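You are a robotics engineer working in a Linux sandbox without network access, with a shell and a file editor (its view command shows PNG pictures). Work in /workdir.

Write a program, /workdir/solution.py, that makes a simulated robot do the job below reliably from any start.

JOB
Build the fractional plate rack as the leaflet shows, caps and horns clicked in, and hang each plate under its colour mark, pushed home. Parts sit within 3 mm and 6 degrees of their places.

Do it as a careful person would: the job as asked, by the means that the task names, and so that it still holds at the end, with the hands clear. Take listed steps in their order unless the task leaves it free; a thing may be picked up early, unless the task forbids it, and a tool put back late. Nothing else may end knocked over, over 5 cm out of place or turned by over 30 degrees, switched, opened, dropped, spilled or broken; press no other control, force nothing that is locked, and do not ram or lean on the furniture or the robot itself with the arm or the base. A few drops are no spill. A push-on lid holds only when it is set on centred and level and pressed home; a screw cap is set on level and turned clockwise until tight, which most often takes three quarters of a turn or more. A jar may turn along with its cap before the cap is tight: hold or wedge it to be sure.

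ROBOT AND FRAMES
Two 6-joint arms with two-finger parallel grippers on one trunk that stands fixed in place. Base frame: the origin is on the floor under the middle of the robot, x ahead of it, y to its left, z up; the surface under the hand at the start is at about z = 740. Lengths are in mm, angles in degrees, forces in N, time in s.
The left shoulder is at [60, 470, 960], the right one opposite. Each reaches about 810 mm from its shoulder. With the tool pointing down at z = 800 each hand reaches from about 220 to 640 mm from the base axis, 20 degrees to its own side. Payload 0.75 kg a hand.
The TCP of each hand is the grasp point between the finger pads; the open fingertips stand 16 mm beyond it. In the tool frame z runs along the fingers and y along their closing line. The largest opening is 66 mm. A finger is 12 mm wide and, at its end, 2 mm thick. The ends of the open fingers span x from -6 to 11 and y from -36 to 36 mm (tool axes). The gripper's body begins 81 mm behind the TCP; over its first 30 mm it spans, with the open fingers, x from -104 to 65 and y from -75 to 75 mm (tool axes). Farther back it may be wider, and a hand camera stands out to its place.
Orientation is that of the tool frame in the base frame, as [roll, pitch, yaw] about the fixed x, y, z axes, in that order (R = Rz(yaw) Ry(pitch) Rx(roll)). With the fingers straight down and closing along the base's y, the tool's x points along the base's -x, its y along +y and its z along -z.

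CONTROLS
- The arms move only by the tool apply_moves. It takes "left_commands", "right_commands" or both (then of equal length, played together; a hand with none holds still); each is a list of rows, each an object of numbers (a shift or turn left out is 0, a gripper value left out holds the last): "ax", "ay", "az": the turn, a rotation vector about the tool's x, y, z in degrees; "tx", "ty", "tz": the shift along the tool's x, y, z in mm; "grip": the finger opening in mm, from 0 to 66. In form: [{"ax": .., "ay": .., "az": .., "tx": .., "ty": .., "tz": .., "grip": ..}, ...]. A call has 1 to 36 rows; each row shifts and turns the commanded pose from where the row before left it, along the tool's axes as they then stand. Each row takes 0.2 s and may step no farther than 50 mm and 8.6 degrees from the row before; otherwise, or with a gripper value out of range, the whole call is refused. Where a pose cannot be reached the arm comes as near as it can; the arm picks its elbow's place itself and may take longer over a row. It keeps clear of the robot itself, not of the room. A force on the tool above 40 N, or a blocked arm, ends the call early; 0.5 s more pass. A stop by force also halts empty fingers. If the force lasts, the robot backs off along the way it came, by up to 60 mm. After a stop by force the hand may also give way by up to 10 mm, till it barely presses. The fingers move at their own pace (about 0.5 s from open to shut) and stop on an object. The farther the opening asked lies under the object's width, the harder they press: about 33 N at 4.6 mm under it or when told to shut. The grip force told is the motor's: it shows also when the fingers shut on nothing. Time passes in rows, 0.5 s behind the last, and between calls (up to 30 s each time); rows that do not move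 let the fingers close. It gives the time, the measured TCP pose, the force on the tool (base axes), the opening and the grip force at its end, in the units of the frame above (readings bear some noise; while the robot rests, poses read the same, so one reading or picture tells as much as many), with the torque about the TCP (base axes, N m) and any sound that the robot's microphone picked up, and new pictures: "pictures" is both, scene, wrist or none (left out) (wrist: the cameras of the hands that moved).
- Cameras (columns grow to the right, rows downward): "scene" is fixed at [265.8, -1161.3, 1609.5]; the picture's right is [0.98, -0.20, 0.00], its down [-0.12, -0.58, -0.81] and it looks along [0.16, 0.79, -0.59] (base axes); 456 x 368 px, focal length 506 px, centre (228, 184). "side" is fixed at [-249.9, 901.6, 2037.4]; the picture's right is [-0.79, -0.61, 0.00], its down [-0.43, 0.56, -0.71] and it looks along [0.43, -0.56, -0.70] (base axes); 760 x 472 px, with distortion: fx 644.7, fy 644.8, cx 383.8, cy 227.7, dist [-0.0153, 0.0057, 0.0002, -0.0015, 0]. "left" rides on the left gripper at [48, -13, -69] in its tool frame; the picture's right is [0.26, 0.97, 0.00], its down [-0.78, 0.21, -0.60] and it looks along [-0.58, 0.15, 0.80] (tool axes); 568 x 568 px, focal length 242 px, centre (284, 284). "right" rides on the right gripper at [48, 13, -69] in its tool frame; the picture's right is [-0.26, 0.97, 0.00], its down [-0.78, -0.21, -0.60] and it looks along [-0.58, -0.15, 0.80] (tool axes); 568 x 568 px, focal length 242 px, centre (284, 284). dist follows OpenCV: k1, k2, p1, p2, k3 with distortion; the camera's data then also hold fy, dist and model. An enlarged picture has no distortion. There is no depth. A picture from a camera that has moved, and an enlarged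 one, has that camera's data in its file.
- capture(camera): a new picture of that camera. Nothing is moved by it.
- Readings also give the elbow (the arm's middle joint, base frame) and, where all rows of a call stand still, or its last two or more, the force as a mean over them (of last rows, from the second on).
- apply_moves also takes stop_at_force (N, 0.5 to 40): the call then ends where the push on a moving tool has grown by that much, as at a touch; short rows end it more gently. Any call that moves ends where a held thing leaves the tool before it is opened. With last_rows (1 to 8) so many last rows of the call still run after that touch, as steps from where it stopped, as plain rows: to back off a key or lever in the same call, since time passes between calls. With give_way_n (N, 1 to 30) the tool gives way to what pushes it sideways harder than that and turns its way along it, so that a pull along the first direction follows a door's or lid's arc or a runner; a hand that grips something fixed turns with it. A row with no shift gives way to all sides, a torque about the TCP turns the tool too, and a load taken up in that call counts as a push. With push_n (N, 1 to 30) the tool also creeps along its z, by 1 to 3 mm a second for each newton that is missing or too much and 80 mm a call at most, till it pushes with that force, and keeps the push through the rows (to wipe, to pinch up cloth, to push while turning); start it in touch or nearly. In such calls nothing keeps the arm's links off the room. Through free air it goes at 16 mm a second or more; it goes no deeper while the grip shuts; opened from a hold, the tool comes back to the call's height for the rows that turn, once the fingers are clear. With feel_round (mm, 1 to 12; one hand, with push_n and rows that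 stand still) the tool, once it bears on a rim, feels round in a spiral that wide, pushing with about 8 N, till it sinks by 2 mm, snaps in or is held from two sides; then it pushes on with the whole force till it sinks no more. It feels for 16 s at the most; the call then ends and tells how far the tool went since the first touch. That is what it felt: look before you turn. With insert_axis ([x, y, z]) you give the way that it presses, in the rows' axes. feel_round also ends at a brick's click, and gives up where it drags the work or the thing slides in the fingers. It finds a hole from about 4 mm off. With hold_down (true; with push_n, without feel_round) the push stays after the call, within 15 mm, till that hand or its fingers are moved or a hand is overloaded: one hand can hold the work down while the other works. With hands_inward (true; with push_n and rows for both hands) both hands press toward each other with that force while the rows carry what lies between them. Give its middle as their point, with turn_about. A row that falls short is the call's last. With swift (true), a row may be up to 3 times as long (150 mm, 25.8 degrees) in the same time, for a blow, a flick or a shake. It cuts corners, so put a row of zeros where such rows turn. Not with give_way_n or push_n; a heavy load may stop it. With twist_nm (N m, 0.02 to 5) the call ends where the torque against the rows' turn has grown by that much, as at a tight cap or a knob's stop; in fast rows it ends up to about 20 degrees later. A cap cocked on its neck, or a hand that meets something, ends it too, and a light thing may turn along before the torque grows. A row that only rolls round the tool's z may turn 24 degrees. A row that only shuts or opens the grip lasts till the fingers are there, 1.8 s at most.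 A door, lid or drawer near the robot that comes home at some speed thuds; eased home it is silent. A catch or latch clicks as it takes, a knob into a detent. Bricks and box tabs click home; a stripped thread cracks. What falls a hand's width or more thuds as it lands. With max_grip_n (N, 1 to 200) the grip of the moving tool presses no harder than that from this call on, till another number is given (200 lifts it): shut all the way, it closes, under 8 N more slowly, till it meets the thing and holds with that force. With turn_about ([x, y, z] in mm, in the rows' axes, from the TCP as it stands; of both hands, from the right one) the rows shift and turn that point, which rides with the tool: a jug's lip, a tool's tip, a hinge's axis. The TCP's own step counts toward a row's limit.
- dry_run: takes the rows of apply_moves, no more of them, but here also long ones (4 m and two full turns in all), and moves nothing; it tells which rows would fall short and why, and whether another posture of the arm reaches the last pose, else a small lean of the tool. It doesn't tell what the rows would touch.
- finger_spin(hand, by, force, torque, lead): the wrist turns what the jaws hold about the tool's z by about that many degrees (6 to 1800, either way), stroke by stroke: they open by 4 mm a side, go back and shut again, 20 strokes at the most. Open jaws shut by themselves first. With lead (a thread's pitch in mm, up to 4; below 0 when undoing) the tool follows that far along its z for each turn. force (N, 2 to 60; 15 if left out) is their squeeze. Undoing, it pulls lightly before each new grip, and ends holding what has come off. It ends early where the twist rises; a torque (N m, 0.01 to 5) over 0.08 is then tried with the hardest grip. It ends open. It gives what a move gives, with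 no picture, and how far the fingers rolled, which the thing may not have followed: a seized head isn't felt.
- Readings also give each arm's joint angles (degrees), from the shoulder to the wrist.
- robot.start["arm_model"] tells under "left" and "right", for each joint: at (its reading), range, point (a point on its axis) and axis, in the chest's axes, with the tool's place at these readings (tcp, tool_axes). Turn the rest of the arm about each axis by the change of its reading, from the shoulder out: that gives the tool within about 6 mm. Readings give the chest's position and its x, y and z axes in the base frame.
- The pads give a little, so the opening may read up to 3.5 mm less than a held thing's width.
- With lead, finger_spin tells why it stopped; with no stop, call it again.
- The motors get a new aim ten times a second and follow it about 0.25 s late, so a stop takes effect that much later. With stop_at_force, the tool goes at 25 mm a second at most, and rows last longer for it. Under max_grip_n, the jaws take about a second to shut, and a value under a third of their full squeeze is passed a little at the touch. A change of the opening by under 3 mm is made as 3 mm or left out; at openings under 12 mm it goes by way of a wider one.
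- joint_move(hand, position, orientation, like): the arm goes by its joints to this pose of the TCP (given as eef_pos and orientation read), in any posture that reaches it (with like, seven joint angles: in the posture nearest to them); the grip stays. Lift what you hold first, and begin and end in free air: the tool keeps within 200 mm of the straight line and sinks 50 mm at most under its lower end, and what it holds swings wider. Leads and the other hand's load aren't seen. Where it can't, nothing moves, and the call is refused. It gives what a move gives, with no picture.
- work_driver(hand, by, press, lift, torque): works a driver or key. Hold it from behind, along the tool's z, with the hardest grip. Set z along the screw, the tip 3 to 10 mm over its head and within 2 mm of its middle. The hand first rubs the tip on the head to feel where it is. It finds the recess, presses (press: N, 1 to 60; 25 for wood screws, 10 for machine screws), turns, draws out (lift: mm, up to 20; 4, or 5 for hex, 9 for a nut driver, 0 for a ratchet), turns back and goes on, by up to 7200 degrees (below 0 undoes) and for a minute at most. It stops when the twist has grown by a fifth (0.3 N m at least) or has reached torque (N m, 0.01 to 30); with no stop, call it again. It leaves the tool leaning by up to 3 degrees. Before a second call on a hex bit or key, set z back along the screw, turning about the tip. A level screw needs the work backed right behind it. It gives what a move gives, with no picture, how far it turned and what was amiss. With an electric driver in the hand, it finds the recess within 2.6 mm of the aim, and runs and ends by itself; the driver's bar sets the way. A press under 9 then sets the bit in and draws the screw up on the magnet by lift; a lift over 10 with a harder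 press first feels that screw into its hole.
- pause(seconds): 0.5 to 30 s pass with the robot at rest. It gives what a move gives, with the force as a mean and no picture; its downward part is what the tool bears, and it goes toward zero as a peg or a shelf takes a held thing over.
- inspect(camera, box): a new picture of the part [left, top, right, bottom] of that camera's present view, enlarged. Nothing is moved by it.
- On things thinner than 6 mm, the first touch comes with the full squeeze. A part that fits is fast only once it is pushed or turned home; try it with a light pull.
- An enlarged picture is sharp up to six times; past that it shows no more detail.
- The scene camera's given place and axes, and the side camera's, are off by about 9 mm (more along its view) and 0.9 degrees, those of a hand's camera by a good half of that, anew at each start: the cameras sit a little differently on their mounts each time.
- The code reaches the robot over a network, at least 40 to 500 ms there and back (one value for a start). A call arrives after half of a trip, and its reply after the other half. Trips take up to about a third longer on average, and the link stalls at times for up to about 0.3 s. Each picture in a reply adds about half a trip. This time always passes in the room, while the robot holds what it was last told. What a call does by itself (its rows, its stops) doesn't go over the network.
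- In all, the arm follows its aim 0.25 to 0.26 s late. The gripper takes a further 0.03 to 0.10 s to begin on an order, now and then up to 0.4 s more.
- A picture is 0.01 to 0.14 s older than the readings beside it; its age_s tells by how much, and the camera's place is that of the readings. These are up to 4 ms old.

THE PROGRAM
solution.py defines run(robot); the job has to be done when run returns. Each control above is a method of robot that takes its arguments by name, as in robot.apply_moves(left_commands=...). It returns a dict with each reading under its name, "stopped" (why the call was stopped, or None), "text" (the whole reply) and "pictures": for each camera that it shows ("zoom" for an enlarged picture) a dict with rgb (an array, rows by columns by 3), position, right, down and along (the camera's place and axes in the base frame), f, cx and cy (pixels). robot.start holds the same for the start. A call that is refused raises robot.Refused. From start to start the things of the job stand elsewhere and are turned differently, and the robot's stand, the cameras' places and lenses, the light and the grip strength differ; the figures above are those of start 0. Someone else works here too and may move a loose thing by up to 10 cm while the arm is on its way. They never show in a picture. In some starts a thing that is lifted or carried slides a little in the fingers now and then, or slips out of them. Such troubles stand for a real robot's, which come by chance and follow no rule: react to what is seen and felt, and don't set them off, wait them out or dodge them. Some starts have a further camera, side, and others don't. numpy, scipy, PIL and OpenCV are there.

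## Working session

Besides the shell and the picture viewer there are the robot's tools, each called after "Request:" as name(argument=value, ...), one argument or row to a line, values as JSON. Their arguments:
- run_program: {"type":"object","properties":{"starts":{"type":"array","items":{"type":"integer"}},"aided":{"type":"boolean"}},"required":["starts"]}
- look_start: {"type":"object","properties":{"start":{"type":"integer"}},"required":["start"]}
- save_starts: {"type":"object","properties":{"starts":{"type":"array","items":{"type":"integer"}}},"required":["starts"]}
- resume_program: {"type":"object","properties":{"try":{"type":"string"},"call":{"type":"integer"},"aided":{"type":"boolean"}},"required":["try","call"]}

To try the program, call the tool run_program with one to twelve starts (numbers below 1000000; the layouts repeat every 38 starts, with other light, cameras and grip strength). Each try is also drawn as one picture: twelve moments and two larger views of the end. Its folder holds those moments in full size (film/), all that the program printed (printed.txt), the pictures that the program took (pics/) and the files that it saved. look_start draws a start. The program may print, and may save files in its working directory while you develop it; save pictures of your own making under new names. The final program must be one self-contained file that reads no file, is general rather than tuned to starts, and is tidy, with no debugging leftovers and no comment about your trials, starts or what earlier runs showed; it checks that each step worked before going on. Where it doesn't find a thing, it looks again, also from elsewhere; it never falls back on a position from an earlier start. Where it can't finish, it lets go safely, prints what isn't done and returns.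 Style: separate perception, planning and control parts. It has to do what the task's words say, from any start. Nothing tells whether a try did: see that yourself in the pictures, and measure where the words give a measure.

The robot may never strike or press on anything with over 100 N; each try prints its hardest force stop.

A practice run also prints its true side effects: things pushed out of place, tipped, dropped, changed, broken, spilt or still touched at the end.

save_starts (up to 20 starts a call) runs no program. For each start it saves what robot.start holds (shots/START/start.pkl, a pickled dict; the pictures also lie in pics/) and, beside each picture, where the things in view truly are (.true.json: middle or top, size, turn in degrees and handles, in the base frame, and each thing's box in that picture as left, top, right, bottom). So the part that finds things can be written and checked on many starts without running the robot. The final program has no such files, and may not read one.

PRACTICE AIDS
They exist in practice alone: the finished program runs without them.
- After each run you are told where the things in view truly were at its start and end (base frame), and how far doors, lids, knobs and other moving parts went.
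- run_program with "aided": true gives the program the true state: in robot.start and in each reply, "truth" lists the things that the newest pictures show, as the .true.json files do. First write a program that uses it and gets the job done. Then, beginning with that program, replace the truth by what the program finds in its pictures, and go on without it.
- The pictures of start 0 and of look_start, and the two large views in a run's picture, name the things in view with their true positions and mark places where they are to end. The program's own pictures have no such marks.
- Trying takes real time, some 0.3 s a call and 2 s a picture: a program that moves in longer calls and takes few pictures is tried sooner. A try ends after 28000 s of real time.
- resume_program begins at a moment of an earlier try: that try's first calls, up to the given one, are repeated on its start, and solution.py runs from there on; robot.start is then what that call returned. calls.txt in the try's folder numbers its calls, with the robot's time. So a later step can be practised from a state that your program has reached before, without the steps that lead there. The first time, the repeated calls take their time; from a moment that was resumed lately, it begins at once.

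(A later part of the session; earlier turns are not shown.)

```bash
cd /workdir && ./py dev/stats.py 31 2>&1 | cut -c1-260
```

```text
## 031_start2 calls 26 [26, 51, 25, 33, 46, 37, 36, 32, 31, 31, 31, 30, 92] snaps 1:20 2:20 3:25 4:25 5:30
    446/12 stopped in row 3 (left hand): the force on the tool passed its limit at 40 N 
    446/12 orange plate 4: the left arm has met something
    456/12 stopped in row 4 (left hand): the force on the tool passed its limit at 46 N 
    456/12 orange plate 4: the left arm has met something
    466/12 stopped in row 4 (left hand): the force on the tool passed its limit at 40 N 
    466/12 orange plate 4: the left arm has met something
    483/12 stopped in row 3 (left hand): the force on the tool passed its limit at 40 N 
    483/12 orange plate 4: the left arm has met something
    493/12 stopped in row 2 (left hand): the force on the tool passed its limit at 45 N 
    493/12 orange plate 4: the left arm has met something
    503/12 stopped in row 3 (left hand): the force on the tool passed its limit at 47 N 
    503/12 orange plate 4: the left arm has met something
    513/12 stopped in row 3 (left hand): the force on the tool passed its limit at 48 N 
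    513/12 orange plate 4: the left arm has met something
    524/12 stopped in row 3 (left hand): the force on the tool passed its limit at 49 N 
    524/12 orange plate 4: the left arm has met something
    524/12 Stopped: orange plate 4 could not be put in.
    527/12 Not done: orange plate 4, teal plate 1, teal plate 2, teal plate 3, teal plate 4, white plate 1, white plate 2
## 031_start6 calls 26 [28, 58, 16] snaps 1:20
    79/1 the left cap: the cap is no longer where it was
    85/1 search for cap [([196, -184, 7], -134.0, 0), ([-207, -44, 7], 87.0, 0)]
    98/1 bear right q0.48/793 BAD
    104/1 bear right q0.41/804 BAD
    112/2 the right cap: the cap is out of reach
    114/2 bear right q0.44/867 BAD
    114/2 the right cap: the cap is out of reach
    126/2 Stopped: the right cap could not be put in.
    128/2 Not done: the right cap, the horn under the white mark, the horn under the orange mark, the horn under the tea
## 031_start9 calls 26 [16] snaps
    19/-1 bear right q0.36/66 BAD
    26/0 the panel: the panel is out of reach
    40/0 Stopped: the panel could not be put in.
    42/0 Not done: the panel, the left cap, the right cap, the horn under the white mark, the horn under the orange mar
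## 031_start10 calls 26 [28, 42, 25, 31, 44, 84, 36, 34, 37, 42, 30, 31, 73] snaps 1:20 2:20 3:17 4:21 5:21
    19/-1 bear right q0.35/106 BAD
    22/-1 bear right q0.49/590 BAD
    204/5 the horn under the teal mark: the fingers did not close on the horn
    250/5 the horn under the teal mark: the horn has caught on its way in
    502/12 orange plate 4: the fingers did not close on the orange
    512/12 stopped in row 3 (left hand): the force on the tool passed its limit at 45 N 
    512/12 orange plate 4: the left arm has met something
    520/12 stopped in row 4 (left hand): the force on the tool passed its limit at 43 N 
    520/12 orange plate 4: the left arm has met something
    528/12 stopped in row 4 (left hand): the force on the tool passed its limit at 40 N 
    528/12 orange plate 4: the left arm has met something
    536/12 stopped in row 4 (left hand): the force on the tool passed its limit at 40 N 
    536/12 orange plate 4: the left arm has met something
    544/12 stopped in row 4 (left hand): the force on the tool passed its limit at 41 N 
    544/12 orange plate 4: the left arm has met something
    552/12 stopped in row 4 (left hand): the force on the tool passed its limit at 43 N 
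    552/12 orange plate 4: the left arm has met something
    560/12 stopped in row 4 (left hand): the force on the tool passed its limit at 46 N 
    560/12 orange plate 4: the left arm has met something
    560/12 Stopped: orange plate 4 could not be put in.
    563/12 Not done: orange plate 4, teal plate 1, teal plate 2, teal plate 3, teal plate 4, white plate 1, white plate 2
## 031_start18 calls 26 [29, 44, 26, 33, 49, 38, 35, 34, 35, 34, 32, 33, 31, 29, 32, 34, 33, 39, 49] snaps 1:20 2:20 3:25 4:21 5:17
    695/18 The rack is built and every plate hangs in its place.
## 031_start20 calls 26 [25, 24, 26, 63, 110, 33, 45, 32, 32, 40, 31, 31, 31, 30, 31, 32, 31, 43, 53, 17, 18] snaps 1:20 2:20 3:25 3:0 4:21 5:21
    128/3 the horn under the white mark: the horn has caught on its way in
    203/4 the horn under the orange mark: the horn has caught on its way in
    765/18 bear right q0.49/585 BAD
    766/18 bear left q0.19/341 BAD
    766/18 bear left q0.47/368 BAD
    767/18 bear right q0.29/687 BAD
    804/16 The rack is built and every plate hangs in its place.
## 031_start34 calls 26 [34, 47, 16] snaps 1:20
    50/0 fingertip press
    107/2 the right cap: the cap is out of reach
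    121/2 Stopped: the right cap could not be put in.
    123/2 Not done: the right cap, the horn under the white mark, the horn under the orange mark, the horn under the tea
## 031_start101 calls 28 [23, 26, 25, 46, 14, 35, 32, 48, 34, 32, 30, 49, 33, 33, 31, 36, 32, 32, 43, 46, 20] snaps 1:20 2:20 3:29 4:26 5:25
    26/-1 meas cap q0.39/120 BAD
    135/3 the horn under the white mark: the horn is not in its seat
    148/3 meas cap q0.00/0 BAD
    250/6 the bumper under the orange mark: the bumper has caught on the horn
    380/10 stopped in row 6 (left hand): the held thing left the tool
    381/10 orange plate 2: the orange has slipped from the fingers
    708/18 meas cap q0.00/0 BAD
    728/1 The rack is built and every plate hangs in its place.
## 031_start102 calls 26 [28, 57, 43, 32, 44, 34, 36, 41, 31, 31, 31, 31, 33, 33, 32, 35, 31, 33, 48] snaps 1:20 2:20 3:25 4:21 5:30
    79/1 the left cap: the cap is no longer where it was
    85/1 search for cap [([-114, 43, 7], -96.0, 0), ([215, -362, 7], 79.0, 0)]
    114/2 bear right q0.27/42 BAD
    710/18 The rack is built and every plate hangs in its place.
## 031_start103 calls 32 [37, 26, 45, 35, 90, 36, 33, 31, 30, 31, 31, 32, 31, 30, 32, 32, 34, 43, 57] snaps 1:20 2:20 3:25 4:25 5:25
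    26/-1 meas cap q0.34/126 BAD
    28/-1 meas cap q0.38/67 BAD
    30/-1 meas cap q0.43/59 BAD
    59/0 fingertip press
    213/4 the horn under the orange mark: the horn has caught on its way in
    748/18 The rack is built and every plate hangs in its place.
```

```bash
cd /workdir && cat parts/70_handling.py parts/50_control.py
```

```text
# ======================================================================================
# Handling: the two arms at work, guided by the cameras
# ======================================================================================

class Worker:
    """Picks parts up, passes them on, lines them up, puts them down and presses them."""

    HOLD_DOWN, NUDGES, LIGHT_TOUCH = 18.0, (6, 8), 18.0
    LOOKOUTS = ((330, 260), (330, 450), (480, 330), (300, 160))

    def __init__(self, robot):
        self.link = Link(robot)
        self.arms = {side: Arm(self.link, side) for side in SHOULDERS}
        self.arms['left'].twin, self.arms['right'].twin = self.arms['right'], self.arms['left']
        self.sight = Sight(self.link, self.arms)
        self.scene = self.planner = None

    def holder(self, part):
        return next((arm for arm in self.arms.values() if arm.held is part), None)

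    @staticmethod
    def rest_posture(arm, x=330.0, y=450.0):
        return backward(arm.side, pointing([x, y * np.sign(SHOULDERS[arm.side][1]), 1010], leaning((EY, -10)), EY))

    def survey(self):
        """Finds the kit, first from one pair of lookouts and then from others."""
        for lookout in self.LOOKOUTS:
            for arm in self.arms.values():
                arm.follow([arm.q, self.rest_posture(arm, *lookout)], grip=66)
                if arm.eye is arm.mount:
                    self.sight.find_eye(arm)
            if self.sight.find_kit():
                self.scene, self.planner = self.sight.scene, Planner(self.sight.scene, self.arms)
                return
        raise Trouble('the kit is nowhere to be seen')

    def stand_back(self, *lookout):
        """Takes both hands, open, to their rest or to a pair of lookouts; the lower one goes first."""
        for arm in sorted(self.arms.values(), key=lambda arm: arm.tool[2, 3]):
            goal = self.rest_posture(arm, *lookout)
            if abs(goal - arm.q).max() > 3 * DEG:
                self.travel(arm, goal, 66)

    def find(self, part, guesses=()):
        """Looks for a part where it may well be and then all over the table, from one lookout after the other."""
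        for lookout in (None, *self.LOOKOUTS):
            if lookout:
                self.stand_back(*lookout)
            views = self.sight.overview()
            if (guesses and self.sight.locate(part, guesses, list(views.values()), spread(4, 5))
                    or self.sight.search(part, views)):
                part.way_out = LIFTS[part.kind] * EZ
                return
        raise Trouble(f'the {part.kind} is nowhere to be seen')

    def travel(self, arm, goal, grip=None, onward=()):
        """Goes to a posture by a free route; an empty other hand makes way for that and for the onward poses."""
        other = arm.twin
        corners = self.planner.route(arm, goal, grip, other if other.held else None)
        postures = [q for q in (*sampled(corners, 8 * DEG), *map(arm.calibration.joints, onward)) if q is not None]
        if not other.held and arms_gap(arm, postures, other, other.q) < Planner.ARMS_GAP:
            other.follow(self.planner.route(other, self.rest_posture(other)))
        arm.follow(corners, grip=grip)

    def travel_to(self, arm, tool, grip=None, onward=()):
        goal = arm.calibration.joints(tool)
        if goal is None:
            raise Trouble(f'the {arm.side} arm cannot reach there')
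        self.travel(arm, goal, grip, onward)

    def watch(self, arm, part, where, onward=()):
        """Has the other hand's camera watch a part in some pose; gives that camera's name, or None if it cannot."""
        other, skin = arm.twin, SKINS[part.kind]
        postures = [q for q in (arm.q, *map(arm.calibration.joints, onward)) if q is not None]
        goal = self.planner.lookout(other, apply(where, skin[::len(skin) // 25]), arm, postures,
                                    (330, 390) if part.kind == 'panel' else (240, 300, 360))
        if goal is None:
            return None
        if abs(goal - other.q).max() > DEG or other.opening < 60:
            other.follow(self.planner.route(other, goal, 66, arm), grip=66)
        return other.side

    def views_of(self, part, arm, watcher):
        """A part as the hand's own camera sees it, and enlarged as the watching one does."""
        return [self.sight.look(arm.side)] + ([self.sight.close_up(watcher, part)] if watcher else [])

    def grasp(self, part, plan):
        """Closes a hand on a part, looking at it afresh from two distances before the fingers go round it."""
        arm, grasp, tool = plan.arm, plan.grasp, plan.tools[0]
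        relative, opening, part.firm = inverse(part.pose) @ tool, min(grasp.width + APPROACH_PLAY, 66), False
        self.travel_to(arm, backed(tool, grasp.depth + STANDOFF), opening, [tool])
        for shift, turn, back in ((4, 5, grasp.depth + 2), (1.5, 2, 0)):
            prior = spread([shift, shift, shift if self.holder(part) else 1],
                           [1, 2, turn / 3 if part.kind == 'panel' else turn])
            if not self.sight.locate(part, [part.pose], [self.sight.look(arm.side)], prior):
                arm.line(backed(tool, grasp.depth + STANDOFF))
                raise Missing(f'the {part.kind} is no longer where it was')
            part.pose = most_alike(part.kind, part.pose, tool @ inverse(relative))
            arm.settle(backed(part.pose @ relative, back), tool[:3, 2], 1.6 if back == 0 else 2.5)
        arm.grip(0)
        if not grasp.width - 3.5 < arm.opening < grasp.width + 2.5:
            arm.grip(opening)
            arm.line(backed(arm.tool, grasp.depth + STANDOFF))
            raise Missing(f'the fingers did not close on the {part.kind}')
        arm.take(part, grasp)

    def pick_up(self, part, plan):
        self.grasp(part, plan)
        plan.arm.line(shifted(plan.arm.tool, part.way_out))

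    def measure_load(self, arm, watcher):
        """Finds how the part lies in the hand: about as it lay before, or else swung round the fingertips."""
        part, views = arm.held, self.views_of(arm.held, arm, watcher)
        part.pose, tip = arm.tool @ pinched(part.kind, arm.grasp, arm.hold), apply(arm.tool, TIP)
        prior = spread([2.5, 0.25, 2.5], [2.5, 5, 2], arm.tool[:3, :3])
        swung = [motion(np.r_[0, 0, 0, turn * DEG * arm.tool[:3, 1]], tip) @ part.pose for turn in range(-75, 76, 25)]
        if not (self.sight.locate(part, [part.pose], views, prior, tip)
                or self.sight.locate(part, swung, views, 7 * prior, tip)):
            raise Trouble(f'the {part.kind} is not to be seen in the hand')
        arm.hold = inverse(arm.tool) @ part.pose

    @staticmethod
    def tool_for(arm, goal):
        """The pose of the tool that puts its load at a goal."""
        return most_alike(arm.held.kind, goal, arm.held.pose) @ inverse(arm.hold)

    def line_up(self, arm, watcher, goal, direction, points, tolerance):
        """Brings some points of the load, by sight and along a direction, to where they lie in a goal pose."""
        planned = arm.hold
        for _ in range(3):
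            self.measure_load(arm, watcher)
            if has_slid(arm.held.kind, arm.hold, planned):
                raise Trouble(f'the {arm.held.kind} has slid in the fingers')
            tool, in_hand = self.tool_for(arm, goal), apply(arm.hold, points)
            if arm.miss(tool, direction, in_hand) < 10:
                break
            arm.line(shifted(tool, -arm.RUN_UP * direction))
        arm.settle(tool, direction, tolerance, in_hand)

    def carry(self, plan, place):
        """Carries the load to where its way in begins; gives the camera that watches there."""
        arm, tool = plan.arm, plan.tools[-1]
        self.travel_to(arm, shifted(tool, -place.way_in), onward=[tool])
        return self.watch(arm, arm.held, shifted(place.pose, -place.way_in / 2), [tool])

    def let_go(self, arm):
        arm.release(min(arm.grasp.width + RELEASE_PLAY, 66))
        arm.line(backed(arm.tool, arm.grasp.depth + STANDOFF))

    def hand_over(self, giver, place):
        """Passes the load to the other hand, so that that one can bring it to a Place."""
        part, taker = giver.held, giver.twin
        offer, plan = self.planner.handover(giver, taker, place)
        taken = inverse(offer @ giver.hold) @ plan.tools[0]
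        self.travel_to(giver, offer)
        self.measure_load(giver, None)
        self.grasp(part, plan._replace(tools=[part.pose @ taken]))
        self.let_go(giver)

    def _set_down(self, plan, place):
        arm, part, watcher = plan.arm, plan.arm.held, self.carry(plan, place)
        self.line_up(arm, watcher, shifted(place.pose, -0.3 * place.way_in), -EZ, np.zeros((1, 3)), 1.5)
        arm.line(self.tool_for(arm, place.pose), pace=0.2, touching=True)
        self.let_go(arm)
        part.pose, part.way_out = most_alike(part.kind, place.pose, part.pose), -place.way_in

    def put_down(self, arm, onward):
        """Sets the load on the table, so that it can be taken anew to a Place."""
        place, plan = self.planner.stopover(arm.held, onward, partial(self.planner.placing, arm))
        if place is None:
            raise Trouble(f'the {arm.held.kind} cannot be brought to its place')
        self._set_down(plan, place)

    def put_back(self, arm, origin):
        """Lets go of the load where it came from, or else on a free spot of the table."""
        for place in (Place(origin, -arm.held.way_out, seat=False), *self.planner.stops(arm.held)):
            plan = self.planner.placing(arm, place)
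            if plan.arm:
                return self._set_down(plan, place)
        raise Trouble(f'the {arm.held.kind} cannot be put down')

    def _touch(self, plan, way_in):
        """Brings shut fingertips along their way in to where a plan has them press; gives where they came from."""
        (arm, tool), direction = plan, unit(way_in)
        start = shifted(tool, -way_in)
        self.travel_to(arm, shifted(start, -15 * direction), 0, [tool])
        self.sight.look(arm.side)
        arm.settle(start, direction, 1.5)
        arm.line(shifted(tool, direction), pace=0.25, touching=True, stop_at_force=self.LIGHT_TOUCH)
        return shifted(start, -15 * direction)

    def press(self, part, seat, tools, way_in):
        """Pushes a part into its seat with shut fingertips, in the best of some poses; gives the arm."""
        plan = self.planner.press(part, seat, tools, way_in)[1]
        if plan is None:
            raise Trouble(f'neither hand can press the {part.kind}')
        arm, start = plan[0], self._touch(plan, way_in)
        arm.push(apply(arm.tool, TIP), unit(way_in), self.NUDGES)
        part.pose = seat
        arm.line(start)
        return arm

    @contextmanager
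    def holding_down(self, busy, spots):
        """Has the other hand press down meanwhile, on the best of some spots given for each of some bodies."""
        plan = min((self.planner.press(body, body.pose, touches(each, -EZ, 70), -15 * EZ, busy)
                    for body, each in spots.items()), key=lambda pair: pair[0])[1]
        if plan is None:
            yield None
            return
        arm, start = plan[0], self._touch(plan, -15 * EZ)
        steady = partial(arm.exert, TIP, -self.HOLD_DOWN * EZ)
        steady()
        try:
            yield steady
        finally:
            arm.exert(TIP, np.zeros(3))
            arm.line(start)


# ======================================================================================
# Control: moving one arm and its fingers
# ======================================================================================

class Trouble(Exception):
    """A step has not gone as planned."""


class Missing(Trouble):
    """A part is not where it was thought to be."""


class Link:
    """The robot's controls, and the clicks that its replies have told of."""

    def __init__(self, robot):
        self.robot, self.start, self.heard = robot, robot.start, Counter()

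    def call(self, control, **arguments):
        try:
            reply = getattr(self.robot, control)(**arguments)
        except self.robot.Refused as refusal:
            raise Trouble(f'a call was refused: {refusal}') from refusal
        self.heard.update(re.findall('snap|pop', ' '.join(re.findall('heard: .*', reply['text']))))
        return reply


class Arm:
    """One arm.  Poses given to it and by it are true poses of the tool in the base frame."""

    ROW_SHIFT, ROW_TURN, MOST_ROWS = 38.0, 7 * DEG, 36
    RUN_UP, MOST_GIVE, LASTING, WAIST_TORQUE = 7.0, 7.0, 8.0, 9400.0

    def __init__(self, link, side):
        self.link, self.side = link, side
        self._read(link.start)
        self.mount = inverse(forward(side, self.q)) @ given_camera(link.start['pictures'][side])
        self.eye = self.mount
        self.calibration, self.drive = Calibration(side), Drive(side, self.q)
        self.held = self.hold = self.grasp = self.twin = None

    def _read(self, reply):
        axes = Rotation.from_euler('xyz', reply[f'{self.side}_orientation'], degrees=True).as_matrix()
        self.q = backward(self.side, pose(reply[f'{self.side}_eef_pos'], axes))
        self.opening, self.force = reply[f'{self.side}_grip_width'], np.array(reply[f'{self.side}_wrist_force'])
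        self.reply = reply

    def _call(self, rows, **options):
        """Plays rows; false if the call was stopped, which makes both arms' commands the measured poses."""
        before, reply = self.q, self.link.call('apply_moves', **{f'{self.side}_commands': rows}, **options)
        for arm in (self, self.twin):
            arm._read(reply)
            if reply['stopped']:
                arm.drive.restart(arm.q, 3.0)
        self.calibration.travelled(abs(self.q - before).sum())
        for arm in (self, self.twin):
            arm._mind_load()
        return not reply['stopped']

    def _mind_load(self):
        part = self.held
        if part:
            part.pose = self.tool @ self.hold
            if self.opening < self.grasp.width / 2 or f'({self.side} hand): the held thing left' in self.reply['text']:
                self.forget()
                self.line(backed(self.tool, 30))
                raise Missing(f'the {part.kind} has slipped from the fingers')

    @property
    def tool(self):
        return self.calibration.tool(self.q)

    @property
    def hand(self):
        return Body('hand', hand_solids(max(self.opening, 0.0)), self.tool)

    def recalibrate(self, camera, covariance):
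        self.calibration.learn(self.q, self.eye, camera, covariance)
        if self.held:
            self.held.pose = self.tool @ self.hold

    def _straight(self, start, goal):
        """The joint path along a straight line."""
        way = difference(goal, start)
        count = int(np.linalg.norm(way[:3]) / 10 + np.linalg.norm(way[3:]) / (4 * DEG)) + 1
        path = [self.calibration.joints(moved(start, way * k / count)) for k in range(count + 1)]
        if any(q is None for q in path) or abs(np.diff(path, axis=0)).max() > 40 * DEG:
            raise Trouble(f'the {self.side} arm cannot follow the line')
        return path

    def _timed(self, corners, pace):
        """A joint path cut into rows, eased in and out."""
        dense = sampled(corners)
        tools = [forward(self.side, q) for q in dense]
        steps = np.array([difference(b, a) for a, b in zip(tools, tools[1:])])
        length = np.r_[0, np.cumsum(1e-6 + np.maximum.reduce([
            np.linalg.norm(steps[:, :3], axis=1) / self.ROW_SHIFT, np.linalg.norm(steps[:, 3:], axis=1) / self.ROW_TURN,
            abs(np.diff(dense, axis=0)).max(1) / (1.5 * self.ROW_TURN)]))] / pace
        speed = np.ones(int(length[-1] + 2.5))
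        speed[0], speed[-2:] = 0.5, (0.5, 0.2)
        times = np.cumsum(speed) * length[-1] / speed.sum()
        return np.array([np.interp(times, length, angles) for angles in dense.T]).T

    def _play(self, path, grip=None, **options):
        """Takes the joints along a path that is cut into rows; false if that was stopped.

        The fingers close as it begins, or open as it ends.
        """
        rows = self.drive.moving(np.vstack([self.q, path]))
        if grip is not None:
            rows[0 if grip < self.opening else max(len(rows) - 3, 0)]['grip'] = grip
        return all(self._call(rows[first:first + self.MOST_ROWS], **options)
                   for first in range(0, len(rows), self.MOST_ROWS))

    def follow(self, *legs, pace=1.0, touching=False, **options):
        """Goes along joint paths, and back the same way if it meets something hard.

        `touching` says that the hand or its load may end on something.
        """
        start, path = self.q, np.vstack([self._timed(leg, pace) for leg in legs])
        if not self._play(path, **options):
            passed = path[:np.linalg.norm(path - self.q, axis=1).argmin()]
            self._play(self._timed([self.q, *passed[::-1], start], pace))
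            raise Trouble(f'the {self.side} arm has met something')
        if not touching and 'out of reach' not in self.reply['text']:
            self.drive.learn(self.q)

    def line(self, *goals, pace=0.5, **options):
        legs = [self._straight(start, goal) for start, goal in zip([self.tool, *goals], goals)]
        self.follow(*legs, pace=pace, **options)

    def miss(self, goal, direction, points=(TIP,)):
        """The farthest that any of some points of the tool's frame lies from its goal, mainly across a direction."""
        gaps = apply(goal, points) - apply(self.tool, points)
        return np.linalg.norm(gaps - 0.6 * np.outer(gaps @ direction, direction), axis=1).max()

    def settle(self, goal, direction, tolerance, points=(TIP,), tries=4):
        """Comes up to a pose in free air along a direction, so that the joints' play is taken up for going on."""
        for _ in range(tries):
            behind = (goal[:3, 3] - self.tool[:3, 3]) @ direction
            self.line(*([shifted(goal, -self.RUN_UP * direction)] if behind < self.RUN_UP else []), goal)
            if self.miss(goal, direction, points) < tolerance:
                break

    def grip(self, opening):
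        self._call([{'grip': opening}])

    def exert(self, point, *forces):
        """Has the tool, held up where it is, exert some forces in turn at one of its points; the last one stays."""
        if np.any(forces) or self.drive.pressed.any():
            self._call([row for force in forces for row in self.drive.pressing(self.q, point, force)])

    def _bearable(self, point, force):
        """A force at a point, with as much added sideways as keeps its torque within what the waist can give."""
        lever = point - SHOULDERS[self.side]
        torque = np.cross(lever, force)[2]
        return force - EY * (torque - np.clip(torque, -self.WAIST_TORQUE, self.WAIST_TORQUE)) / lever[0]

    def push(self, point, direction, forces, steady=None):
        """Presses on a point with one force after the other, till something snaps or gives way.

        Each is eased within its call, since the robot gives up a command that stays far from its joints.
        `steady` is called to take up the other hand's part in this again after a stop.
        """
        start, point, snaps = self.tool, apply(inverse(self.tool), point), self.link.heard['snap']
        for force in forces:
            if steady and self.reply['stopped']:
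                steady()
            full = self._bearable(apply(start, point), force * direction)
            self.exert(point, full, full, full, min(force, self.LASTING) * direction)
            given = np.linalg.norm(apply(self.tool, point) - apply(start, point))
            if self.link.heard['snap'] > snaps or given > self.MOST_GIVE:
                break
        self.exert(point, np.zeros(3))

    def take(self, part, grasp):
        self.held, self.hold, self.grasp = part, inverse(self.tool) @ part.pose, grasp
        self.drive.bear((apply(self.hold, part.solids[0].centre), WEIGHTS[part.kind] * EZ))

    def forget(self):
        self.held = None
        self.drive.bear(None)

    def release(self, opening):
        self.forget()
        self.grip(opening)
```

```bash
cd /workdir && cat parts/60_planning.py
```

```text
# ======================================================================================
# Planning: grasps, presses, lookouts and routes that are within reach and touch nothing else
# ======================================================================================

APPROACH_PLAY, RELEASE_PLAY, STANDOFF = 18.0, 8.0, 40.0
ROUND = ('horn', *RINGS)

Grasp = namedtuple('Grasp', 'tool width depth cost passing')
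Place = namedtuple('Place', 'pose way_in play sides seat', defaults=[RELEASE_PLAY, tuple(SHOULDERS), True])
Transfer = namedtuple('Transfer', 'cost arm grasp tools')
NO_TRANSFER = Transfer(np.inf, None, None, None)


def place_of(part):
    return Place(part.pose, -part.way_out, APPROACH_PLAY, seat=False)


def pointing(tip, along, across):
    """The tool's pose with its fingertips at a point, given its z and roughly its y."""
    along = unit(along)
    across = unit(across - (across @ along) * along)
    axes = np.c_[np.cross(across, along), across, along]
    return pose(tip - axes @ TIP, axes)


def leaning(*turns):
    """Straight down, turned by some degrees about each of some axes in turn."""
    along = -EZ
    for axis, degrees in turns:
        along = rot(axis * degrees * DEG) @ along
    return along


def panel_grasps():
    for y, lean, skew, s in product((-30, -15, 0, 15, 30), range(-50, 51, 10), (0, -5, -10), SIDES):
        tool = pointing([0, y, PANEL_HEIGHT - 20], leaning((EY, skew), (EX, lean)), s * EX)
        yield Grasp(tool, 12, 30, (skew / 8) ** 2, 0)


def cap_grasps():
    """Only a pinch on its legs and from above can seat a cap; the others serve to turn it over."""
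    leans = [*product(range(-50, 51, 10), (-10, 0, 10)), *product((-160, -135, -110, -80, 80, 110, 135, 160), [0])]
    for (across, width), (lean, skew), s in product(((EX, 30.2), (EY, 21)), leans, SIDES):
        along = leaning((np.cross(across, EZ), skew), (across, lean))
        seats = width > 30 and abs(lean) <= 50
        yield Grasp(pointing(-4 * EZ if seats else 2 * along - 2 * EZ, along, s * across), width, 12 if seats else 20,
                    (lean / 40) ** 2 + (skew / 8) ** 2 if seats else np.inf, (skew / 8) ** 2 + (width < 30))


def horn_grasps():
    """A horn is pushed in best from behind its nose, and passed on best from near its peg."""
    for x, lean, s in product((-12, -4, 4, 14), (-90, -60, -30, *range(0, 71, 10)), SIDES):
        along = leaning((EY, -lean))
        yield Grasp(pointing(x * EX + 4 * along, along, s * EY), 2 * HORN_RADIUS, 32,
                    ((70 - lean) / 30) ** 2 + abs(x + 8) / 50 if lean >= 0 else np.inf, (14 - x) / 5 + max(lean, 0) / 40)


def ring_grasps(radius, bore, thickness, *_):
    """A ring is hung by a pinch on its faces; one that lies flat is picked up by its wall."""
    deepest = bore + 2.5 + 0.2 * (radius - bore)
    for lean in (-40, -20, 0, 20, 40):
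        tool = pointing((deepest + TIP_HALF * abs(np.sin(lean * DEG))) * EZ, leaning((EX, lean)), EX)
        cost = (lean / (2.5 * (radius - bore))) ** 2
        yield Grasp(tool, thickness, radius - deepest + 4, cost, cost)
    for skew, s in product((-10, 0, 10), SIDES):
        tool = pointing([thickness / 2 - 1.2, 0, (radius + bore) / 2], rot(skew * DEG * EY) @ EX, s * EZ)
        yield Grasp(tool, radius - bore, thickness + 4, np.inf, 3 + abs(skew) / 5)


def touches(spots, direction, straightness):
    """The (cost, pose) of the tool in which its shut fingertips press in a direction on some (cost, point) spots."""
    tools = []
    for lean, roll, spin in product(range(0, 81, 10), range(-60, 61, 15), range(0, 360, 45)):
        along = leaning((EY, -lean), (EX, roll))
        off_line = np.arccos(np.clip(along @ direction, -1, 1)) / DEG
        if off_line < 62:
            shape = pointing(np.zeros(3), along, rot(along * spin * DEG) @ np.cross(along, EX + 1e-3 * EZ))
            corners = apply(shape, np.r_[FINGER[:4], FINGER[:4] * np.array([1, -1, 1])])
            shape = shifted(shape, -np.average(corners, axis=0, weights=np.exp(2 * corners @ direction)))
            tools += [(cost + (off_line / straightness) ** 2, shifted(shape, point)) for cost, point in spots]
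    return tools


def touches_along_horn(face):
    """The (cost, pose) of the tool in which its shut fingertips, just above a horn, press on a ring's face."""
    return [((roll / 25) ** 2 + ((lean - 40) / 15) ** 2, face @ pose(rotation=rot(roll * DEG * EX))
             @ pointing([-1, 0, HORN_RADIUS + 4.5], leaning((EY, -lean)), s * EX))
            for roll in range(-45, 46, 15) for lean in (30, 35, 40, 45) for s in SIDES]


def turns_of(kind):
    """The turns that leave a part looking the same."""
    flips = [np.eye(3)] if kind in ('panel', 'horn') else [np.eye(3), rot(np.pi * EZ)]
    spins = range(0, 360, 10) if kind in ROUND else [0]
    return [pose(rotation=flip @ rot(spin * DEG * EX)) for flip in flips for spin in spins]


GRASPS = {'panel': list(panel_grasps()), 'cap': list(cap_grasps()), 'horn': list(horn_grasps()),
          **{kind: list(ring_grasps(*ring)) for kind, ring in RINGS.items()}}
TURNS = {kind: turns_of(kind) for kind in SOLIDS}
SKINS = {kind: np.vstack([solid.skin(10) for solid in solids]) for kind, solids in SOLIDS.items()}
FINGER_SKIN = np.vstack([finger_solids(FINGER, 0, False)[1].skin(5), finger_solids(CARRIAGE, 0, False)[1].skin(10)])
BODY_SKIN = np.vstack([solid.skin(12) for solid in HAND_BODY])
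CAMERA_SKIN = block([-11, -11, -22], [11, 11, 1], GRIPPER_GREY).skin(8)


def most_alike(kind, goal, near):
    """Of the poses that look like the goal, the one that is turned least from another."""
    goal = max((goal @ turn for turn in TURNS[kind]), key=lambda alike: np.trace(alike[:3, :3].T @ near[:3, :3]))
    return goal @ pose(rotation=rot(EX * rotvec(inverse(goal) @ near)[0])) if kind in ROUND else goal


def slide(kind, grasp, hold):
    """The motion, in the tool's frame, from where a grasp means a part to lie to where it does lie."""
    return hold @ inverse(most_alike(kind, inverse(grasp.tool), hold))


def pinched(kind, grasp, hold):
    """A part's pose in the tool's frame, shifted to where the shut fingers must have it."""
    slid = slide(kind, grasp, hold)
    return shifted(hold, ((TIP - apply(slid, TIP)) @ slid[:3, 1]) * slid[:3, 1])


def has_slid(kind, hold, before):
    """Whether a part lies in the hand far from where it lay before."""
    way = difference(hold, most_alike(kind, before, hold))
    return np.linalg.norm(way[:3]) > 8 or np.linalg.norm(way[3:]) > 12 * DEG


def approach(grasp, tool):
    return [backed(tool, back) for back in (0, grasp.depth, grasp.depth + STANDOFF)]


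def pivoting(kind, where, tool):
    """The cost of the torque with which a part's weight turns it between the fingertips."""
    lever = apply(where, SOLIDS[kind][0].centre) - apply(tool, TIP)
    return (np.cross(lever, WEIGHTS[kind] * EZ) @ tool[:3, 1] / 70) ** 2


def hand_cloud(arm, opening, load=None):
    """Points on the hand, and on a load given as (kind, hold), with the room that each should have."""
    finger = FINGER_SKIN + EY * opening / 2
    points = np.vstack([finger, finger * [1, -1, 1], BODY_SKIN, apply(arm.mount, CAMERA_SKIN)])
    margins = np.clip(2.5 + 0.1 * (TIP[2] - points[:, 2]), 0, 8)
    if load:
        skin = apply(load[1], SKINS[load[0]])
        points, margins = np.r_[points, skin], np.r_[margins, np.full(len(skin), 4.0)]
    return points, margins


class Obstacles:
    """Some bodies, and the table or another floor."""

    def __init__(self, bodies, floor=TABLE_Z):
        self.floor = floor
        self.solids = [(inverse(body.pose), solid) for body in bodies for solid in body.solids]
        corners = [apply(body.pose, solid.corners) for body in bodies for solid in body.solids]
        self.low, self.high = np.array([c.min(0) for c in corners]), np.array([c.max(0) for c in corners])

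    def room(self, tool, cloud, scale=1.0):
        """The least share of its margin that any point of a cloud keeps; 1 if all keep all of it."""
        points, margins = apply(tool, cloud[0]), scale * cloud[1]
        share = min(((points[:, 2] - self.floor) / margins).min(), 1.0)
        low, high = points - margins[:, None], points + margins[:, None]
        for k in np.nonzero(((self.low < high.max(0)) & (self.high > low.min(0))).all(1))[0]:
            near = ((self.low[k] < high) & (self.high[k] > low)).all(1)
            if near.any():
                frame, solid = self.solids[k]
                share = min(share, (-solid.depth(apply(frame, points[near])) / margins[near]).min())
        return share

    def crowding(self, tools, cloud, scale=1.0):
        """The cost of the tightest of some poses of a cloud."""
        share = 1.0
        for tool in tools:
            share = min(share, self.room(tool, cloud, scale))
            if share < 0.3:
                return np.inf
        return 12 * (1 - share) ** 2


def strain(arm, *tools):
    """The cost of the worst of some poses of the tool; infinite beyond reach or near a joint's limit."""
    worst = 0.0
    for tool in tools:
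        q = arm.calibration.joints(tool) if tool[2, 2] < 0.2 else None
        if q is None:
            return np.inf
        wrist = tool[:3, 3] - WRIST_TO_TCP * tool[:3, 2]
        if np.hypot(*(wrist - SHOULDERS[arm.side])[:2]) < 170 or (wrist[0] < 210 and wrist[2] < 1190 - 1.4 * wrist[0]):
            return np.inf
        waist, shoulder, elbow, roll, pitch, spin = q / DEG
        if not (abs(waist) < 100 and -90 < shoulder < 67 and 26 < elbow < 155 and abs(roll) < 140
                and 14 < pitch < 110 and abs(spin) < 160):
            return np.inf
        worst = max(worst, (max(65 - elbow, 0) / 20) ** 2 + (max(35 - pitch, 0) / 12) ** 2
                    + (roll / 90) ** 2 + (spin / 130) ** 4)
    return worst


def arm_spheres(arm, q, bare):
    """Spheres that hold an arm, and unless it is taken `bare`, its fingers and its load."""
    tool, elbow = arm.calibration.tool(q), elbow_of(arm.side, q)
    wrist = tool[:3, 3] - WRIST_TO_TCP * tool[:3, 2]
    spheres = [(*point, 45) for point in (*np.linspace(SHOULDERS[arm.side], elbow, 5), *np.linspace(elbow, wrist, 6))]
    spheres += [(*apply(tool, point), radius) for point, radius in (
        ((0, 0, -145), 50), ((-75, 0, -108), 40), ((50, 0, -80), 30), ((0, 0, -55), 38),
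        *(((0, y, -92), 35) for y in (-45, 0, 45)))]
    if not bare:
        spheres += [(*apply(tool, point), 40) for point in ((0, 0, -5), (0, -35, -55), (0, 35, -55))]
        if arm.held:
            spheres += [(*point, 15) for point in apply(tool @ arm.hold, SKINS[arm.held.kind][::8])]
    return np.array(spheres)


def arms_gap(arm, postures, other, q, bare=False):
    """The least distance between one arm in any of some postures and the other arm."""
    mine, theirs = np.vstack([arm_spheres(arm, posture, bare) for posture in postures]), arm_spheres(other, q, bare)
    return (np.linalg.norm(mine[:, None, :3] - theirs[:, :3], axis=2) - mine[:, 3:] - theirs[:, 3]).min()


def closeness(arm, tools, other, q):
    """The cost of how near an arm comes, in some poses of its tool, to another that works at the same spot."""
    gap = arms_gap(arm, [arm.calibration.joints(tool) for tool in tools], other, q, bare=True)
    return np.inf if gap < 20 else (max(60 - gap, 0) / 25) ** 2


def cheapest(options, extra_cost, limit=np.inf):
    """The (cost, option) that is cheapest once a further cost, dearer to work out, is added."""
    best = (np.inf, None)
    for cost, option in sorted(options, key=lambda pair: pair[0]):
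        if cost >= min(best[0], limit):
            break
        best = min(best, (cost + extra_cost(option), option), key=lambda pair: pair[0])
    return best


class Planner:
    ARMS_GAP = 35.0

    def __init__(self, scene, arms):
        self.scene, self.arms = scene, arms

    def transfer(self, part, places, holds=None):
        """The best of some (arm, grasp) holds for a part at each of some Places, with the tool's poses there."""
        rest = self.scene.bodies(part)
        others, around = Obstacles(rest), [Obstacles(rest + [part.at(place.pose)]) for place in places]

        def options(arm, grasp, place):
            for turn in TURNS[part.kind]:
                tool = place.pose @ turn @ grasp.tool
                cost = strain(arm, tool, shifted(tool, -place.way_in), backed(tool, grasp.depth + STANDOFF))
                outward = max(tool[1, 2] * np.sign(SHOULDERS[arm.side][1]), 0)
                yield cost + pivoting(part.kind, place.pose, tool) + (outward / 0.3) ** 2, tool

        def crowding(arm, grasp, place, obstacles, tool):
            ways_in = [shifted(tool, -share * place.way_in) for share in (0, 0.5, 1)]
            return (obstacles.crowding(approach(grasp, tool), hand_cloud(arm, min(grasp.width + place.play, 66)))
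                    + others.crowding(ways_in, hand_cloud(arm, grasp.width)))

        ways = []
        for arm, grasp in holds or product(self.arms.values(), GRASPS[part.kind]):
            cost = grasp.cost if places[-1].seat else grasp.passing
            if cost < np.inf and all(arm.side in place.sides for place in places):
                choices = [list(options(arm, grasp, place)) for place in places]
                ways.append((cost + sum(min(cost for cost, _ in each) for each in choices), cost, arm, grasp, choices))
        best = NO_TRANSFER
        for bound, cost, arm, grasp, choices in sorted(ways, key=lambda way: way[0]):
            if bound >= best.cost:
                break
            tools = []
            for place, each, obstacles in zip(places, choices, around):
                extra, tool = cheapest(each, partial(crowding, arm, grasp, place, obstacles), best.cost - cost)
                cost, tools = cost + extra, tools + [tool]
                if cost >= best.cost:
                    break
            else:
                best = Transfer(cost, arm, grasp, tools)
        return best

    def picking(self, parts, place):
        """Which of some parts to pick up, and how, so that it can be brought to a Place or else be passed on."""
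        def direct(part):
            return self.transfer(part, [place_of(part), place])

        def relayed(part):
            if part.kind in ROUND:
                return self.transfer(part, [place_of(part)])
            return self.stopover(part, place, lambda stop: self.transfer(part, [place_of(part), stop]))[1]

        for way in (direct, relayed):
            plan, part = min(((way(part), part) for part in parts), key=lambda pair: pair[0].cost)
            if plan.arm:
                return part, plan
        raise Trouble(f'the {parts[0].kind} is out of reach')

    def placing(self, arm, place):
        """How an arm can bring its load to a Place, as it lies in the hand or else as it nearly lies there."""
        lying = arm.grasp._replace(tool=inverse(arm.hold))
        plan = self.transfer(arm.held, [place], [(arm, lying)])
        if plan.arm or has_slid(arm.held.kind, arm.hold, inverse(arm.grasp.tool)):
            return plan
        return self.transfer(arm.held, [place], [(arm, arm.grasp)])

    def _takings(self, giver, taker, place):
        """The (cost, grasp, pose in the giver's frame) in which one hand can take the other's load on to a Place."""
        part, hand = giver.held, Obstacles([giver.hand.at(np.eye(4))], floor=-np.inf)
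        for grasp in GRASPS[part.kind]:
            onward = self.transfer(part, [place], [(taker, grasp)]).cost
            shut, wide = (hand_cloud(taker, min(grasp.width + play, 66)) for play in (0, APPROACH_PLAY))
            for tool in (giver.hold @ turn @ grasp.tool for turn in TURNS[part.kind]):
                if onward < np.inf and tool[2, 2] < 0.3:
                    yield (onward + hand.crowding([tool], shut, 2) + hand.crowding(approach(grasp, tool), wide, 2.5),
                           grasp, tool)

    def handover(self, giver, taker, place):
        """The tool's pose in which one arm can offer its load, and how the other takes it from there to a Place."""
        part, toward = giver.held, np.sign(SHOULDERS[taker.side][1])
        takings = sorted(self._takings(giver, taker, place), key=lambda taking: taking[0])[:120]
        around, options = Obstacles(self.scene.bodies(part)), []
        for lean, yaw, spin in product((0, 25, 50, 75), (0, 30), range(0, 360, 30)):
            along = leaning((EX, toward * lean), (EZ, -toward * yaw))
            offer = pointing([370, -toward * 20, TABLE_Z + 210], along, rot(along * spin * DEG) @ EX)
            giving = strain(giver, offer, backed(offer, 70)) + pivoting(part.kind, offer @ giver.hold, offer)
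            for cost, grasp, tool in takings * int(giving < np.inf):
                tools = approach(grasp, offer @ tool)
                cost += giving + strain(taker, *tools[::2]) + pivoting(part.kind, offer @ giver.hold, tools[0])
                options.append((cost, (offer, grasp, tools)))

        def hindrance(option):
            offer, grasp, tools = option
            return (closeness(taker, tools, giver, giver.calibration.joints(offer))
                    + around.crowding(tools, hand_cloud(taker, 66), 4))

        cost, best = cheapest(options, hindrance)
        if best is None:
            raise Trouble(f'the {part.kind} cannot be passed to the other hand')
        return best[0], Transfer(cost, taker, best[1], best[2][:1])

    def stops(self, part):
        """The free Places on the table where a part can be put down."""
        around, skin = Obstacles(self.scene.bodies(part)), SKINS[part.kind]
        for rest, x, y in product(resting_poses(part.kind), (300, 340), (0, -60, 60)):
            where = on_table(x, y, 0) @ rest
            if around.room(shifted(where, 21 * EZ), (skin, np.full(len(skin), 20.0))) == 1:
                yield Place(where, -LIFTS[part.kind] * EZ, seat=False)

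    def stopover(self, part, place, bringing):
        """A Place on the table from which a part can be taken anew to another, and the plan that brings it there."""
        best = (np.inf, None, NO_TRANSFER)
        for stop in self.stops(part):
            plan = bringing(stop)
            if plan.cost < best[0]:
                onward = self.transfer(part, [stop._replace(play=APPROACH_PLAY), place]).cost
                best = min(best, (plan.cost + onward, stop, plan), key=lambda option: option[0])
                if onward < 1.5 and best[0] < 8:
                    break
        return best[1:]

    def press(self, body, where, tools, way_in, busy=None):
        """The cost, the arm and the best of some (cost, pose) of the tool to press a body to where it belongs.

        A `busy` arm stays where it is.
        """
        direction, arms = unit(way_in), [arm for arm in self.arms.values() if arm is not busy]
        obstacles = Obstacles(self.scene.bodies(body) + ([busy.hand] if busy else []))
        pressed = Obstacles([body.at(where)])
        options = [(cost + strain(arm, tool, shifted(tool, -way_in)), (arm, tool))
                   for (cost, tool), arm in product(tools, arms)]

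        def crowding(option):
            arm, tool = option
            tools, cloud = [shifted(tool, -share * way_in) for share in (0.05, 0.5, 1)], hand_cloud(arm, 0)
            cost = closeness(arm, tools, busy, busy.q) if busy else 0
            return cost if cost == np.inf else (cost + obstacles.crowding(tools, cloud)
                                                + pressed.crowding([shifted(tool, -3.5 * direction)], cloud))

        return cheapest(options, crowding)

    def lookout(self, arm, points, busy, postures, distances):
        """The joint angles from which an arm's camera sees some points past the busy arm in its postures."""
        middle, obstacles = points.mean(0), Obstacles(self.scene.bodies())
        cloud, sideways = hand_cloud(arm, 66), np.sign(SHOULDERS[arm.side][1])
        gaze = unit(arm.eye[:3, 2] + EZ)
        tools = []
        for far, turn, rise, roll in product(distances, (0, 20, 40, 60), (15, 30, 45), (-90, -45, 0, 45, 90)):
            away = rot(-sideways * turn * DEG * EZ) @ rot(rise * DEG * EY) @ -EX
            upright = pointing(np.zeros(3), -away, np.cross(-away, -EZ))[:3, :3]
            axes = rot(roll * DEG * away) @ upright @ rot(np.cross(gaze, EZ))
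            tools.append((0.5, pose(middle + far * away - axes @ arm.eye[:3, 3], axes)))

        def cost(tool):
            away = (tool @ arm.eye)[:3, 3] - middle
            far = np.linalg.norm(away)
            return (strain(arm, tool) + (max(far - distances[0], 0) / 110) ** 2 + (max(distances[0] - far, 0) / 40) ** 2
                    + (np.arccos(-away[0] / far) / (55 * DEG)) ** 4)

        def hindrance(tool):
            q, camera = arm.calibration.joints(tool), tool @ arm.eye
            local = apply(inverse(camera), points)
            if (abs(local[:, :2]) > local[:, 2:]).any() or arms_gap(busy, postures, arm, q) < self.ARMS_GAP + 15:
                return np.inf
            if min(arms_gap(busy, postures[:1], arm, way) for way in sampled([arm.q, q], 15 * DEG)) < self.ARMS_GAP:
                return np.inf
            hands = [Body('hand', hand_solids(66), tool), busy.hand.at(busy.calibration.tool(postures[-1]))]
            sight = points - camera[:3, 3]
            hidden = cast(hands, camera[:3, 3], unit(sight))[0] < np.linalg.norm(sight, axis=1)
            return 8 * hidden.mean() + (np.inf if obstacles.room(tool, cloud, 4) < 1 else 0)

        tool = cheapest([(move + cost(tool), tool) for move, tool in [(0, arm.tool), *tools]], hindrance)[1]
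        return None if tool is None else arm.calibration.joints(tool)

    def route(self, arm, goal, grip=None, busy=None):
        """The corners of a free joint path to a posture: straight there, or by way of a raised arm."""
        obstacles = Obstacles(self.scene.bodies(arm.held) + ([busy.hand] if busy else []))
        cloud = hand_cloud(arm, min(arm.opening, 66 if grip is None else grip), arm.held and (arm.held.kind, arm.hold))
        ends = np.array([apply(arm.calibration.tool(q), TIP) for q in (arm.q, goal)])

        def room(corners):
            share = min(arms_gap(arm, sampled(corners), busy, busy.q, bare=True) / 25, 1.0) if busy else 1.0
            for tool in map(arm.calibration.tool, sampled(corners)):
                from_ends = np.linalg.norm(ends - apply(tool, TIP), axis=1)
                if from_ends[0] > 8 or np.linalg.norm(difference(tool, arm.tool)[3:]) > 4 * DEG:
                    share = min(share, obstacles.room(tool, cloud, np.clip(0.3 + from_ends.min() / 20, 0, 3.5)))
                if share < 0:
                    break
            return share

        def lifts(q):
            tool = arm.calibration.tool(q)
            inward = unit((SHOULDERS[arm.side] - tool[:3, 3]) * [1, 1, 0])
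            shifts = [height * (EZ + share * inward) for height, share in ((40, 0.4), (90, 0.4), (100, 0), (170, 0.3))]
            shifts += [-120 * tool[:3, 2], 60 * EZ + 130 * inward]
            ways = [(np.linalg.norm(shift), shifted(tool, shift)) for shift in shifts]
            return [(0, q), (200, q - 20 * DEG * np.eye(6)[1])] + [
                (far, arm.calibration.joints(way)) for far, way in ways if strain(arm, way) < np.inf]

        best = (0.0, None)
        for (_, first), (_, last) in sorted(product(lifts(arm.q), lifts(goal)), key=lambda ends: ends[0][0] + ends[1][0]):
            corners = [arm.q, first, last, goal]
            best = max(best, (room(corners), corners), key=lambda pair: pair[0])
            if best[0] == 1:
                break
        if best[0] < 0.4:
            raise Trouble(f'there is no free way for the {arm.side} arm')
        return best[1]
```

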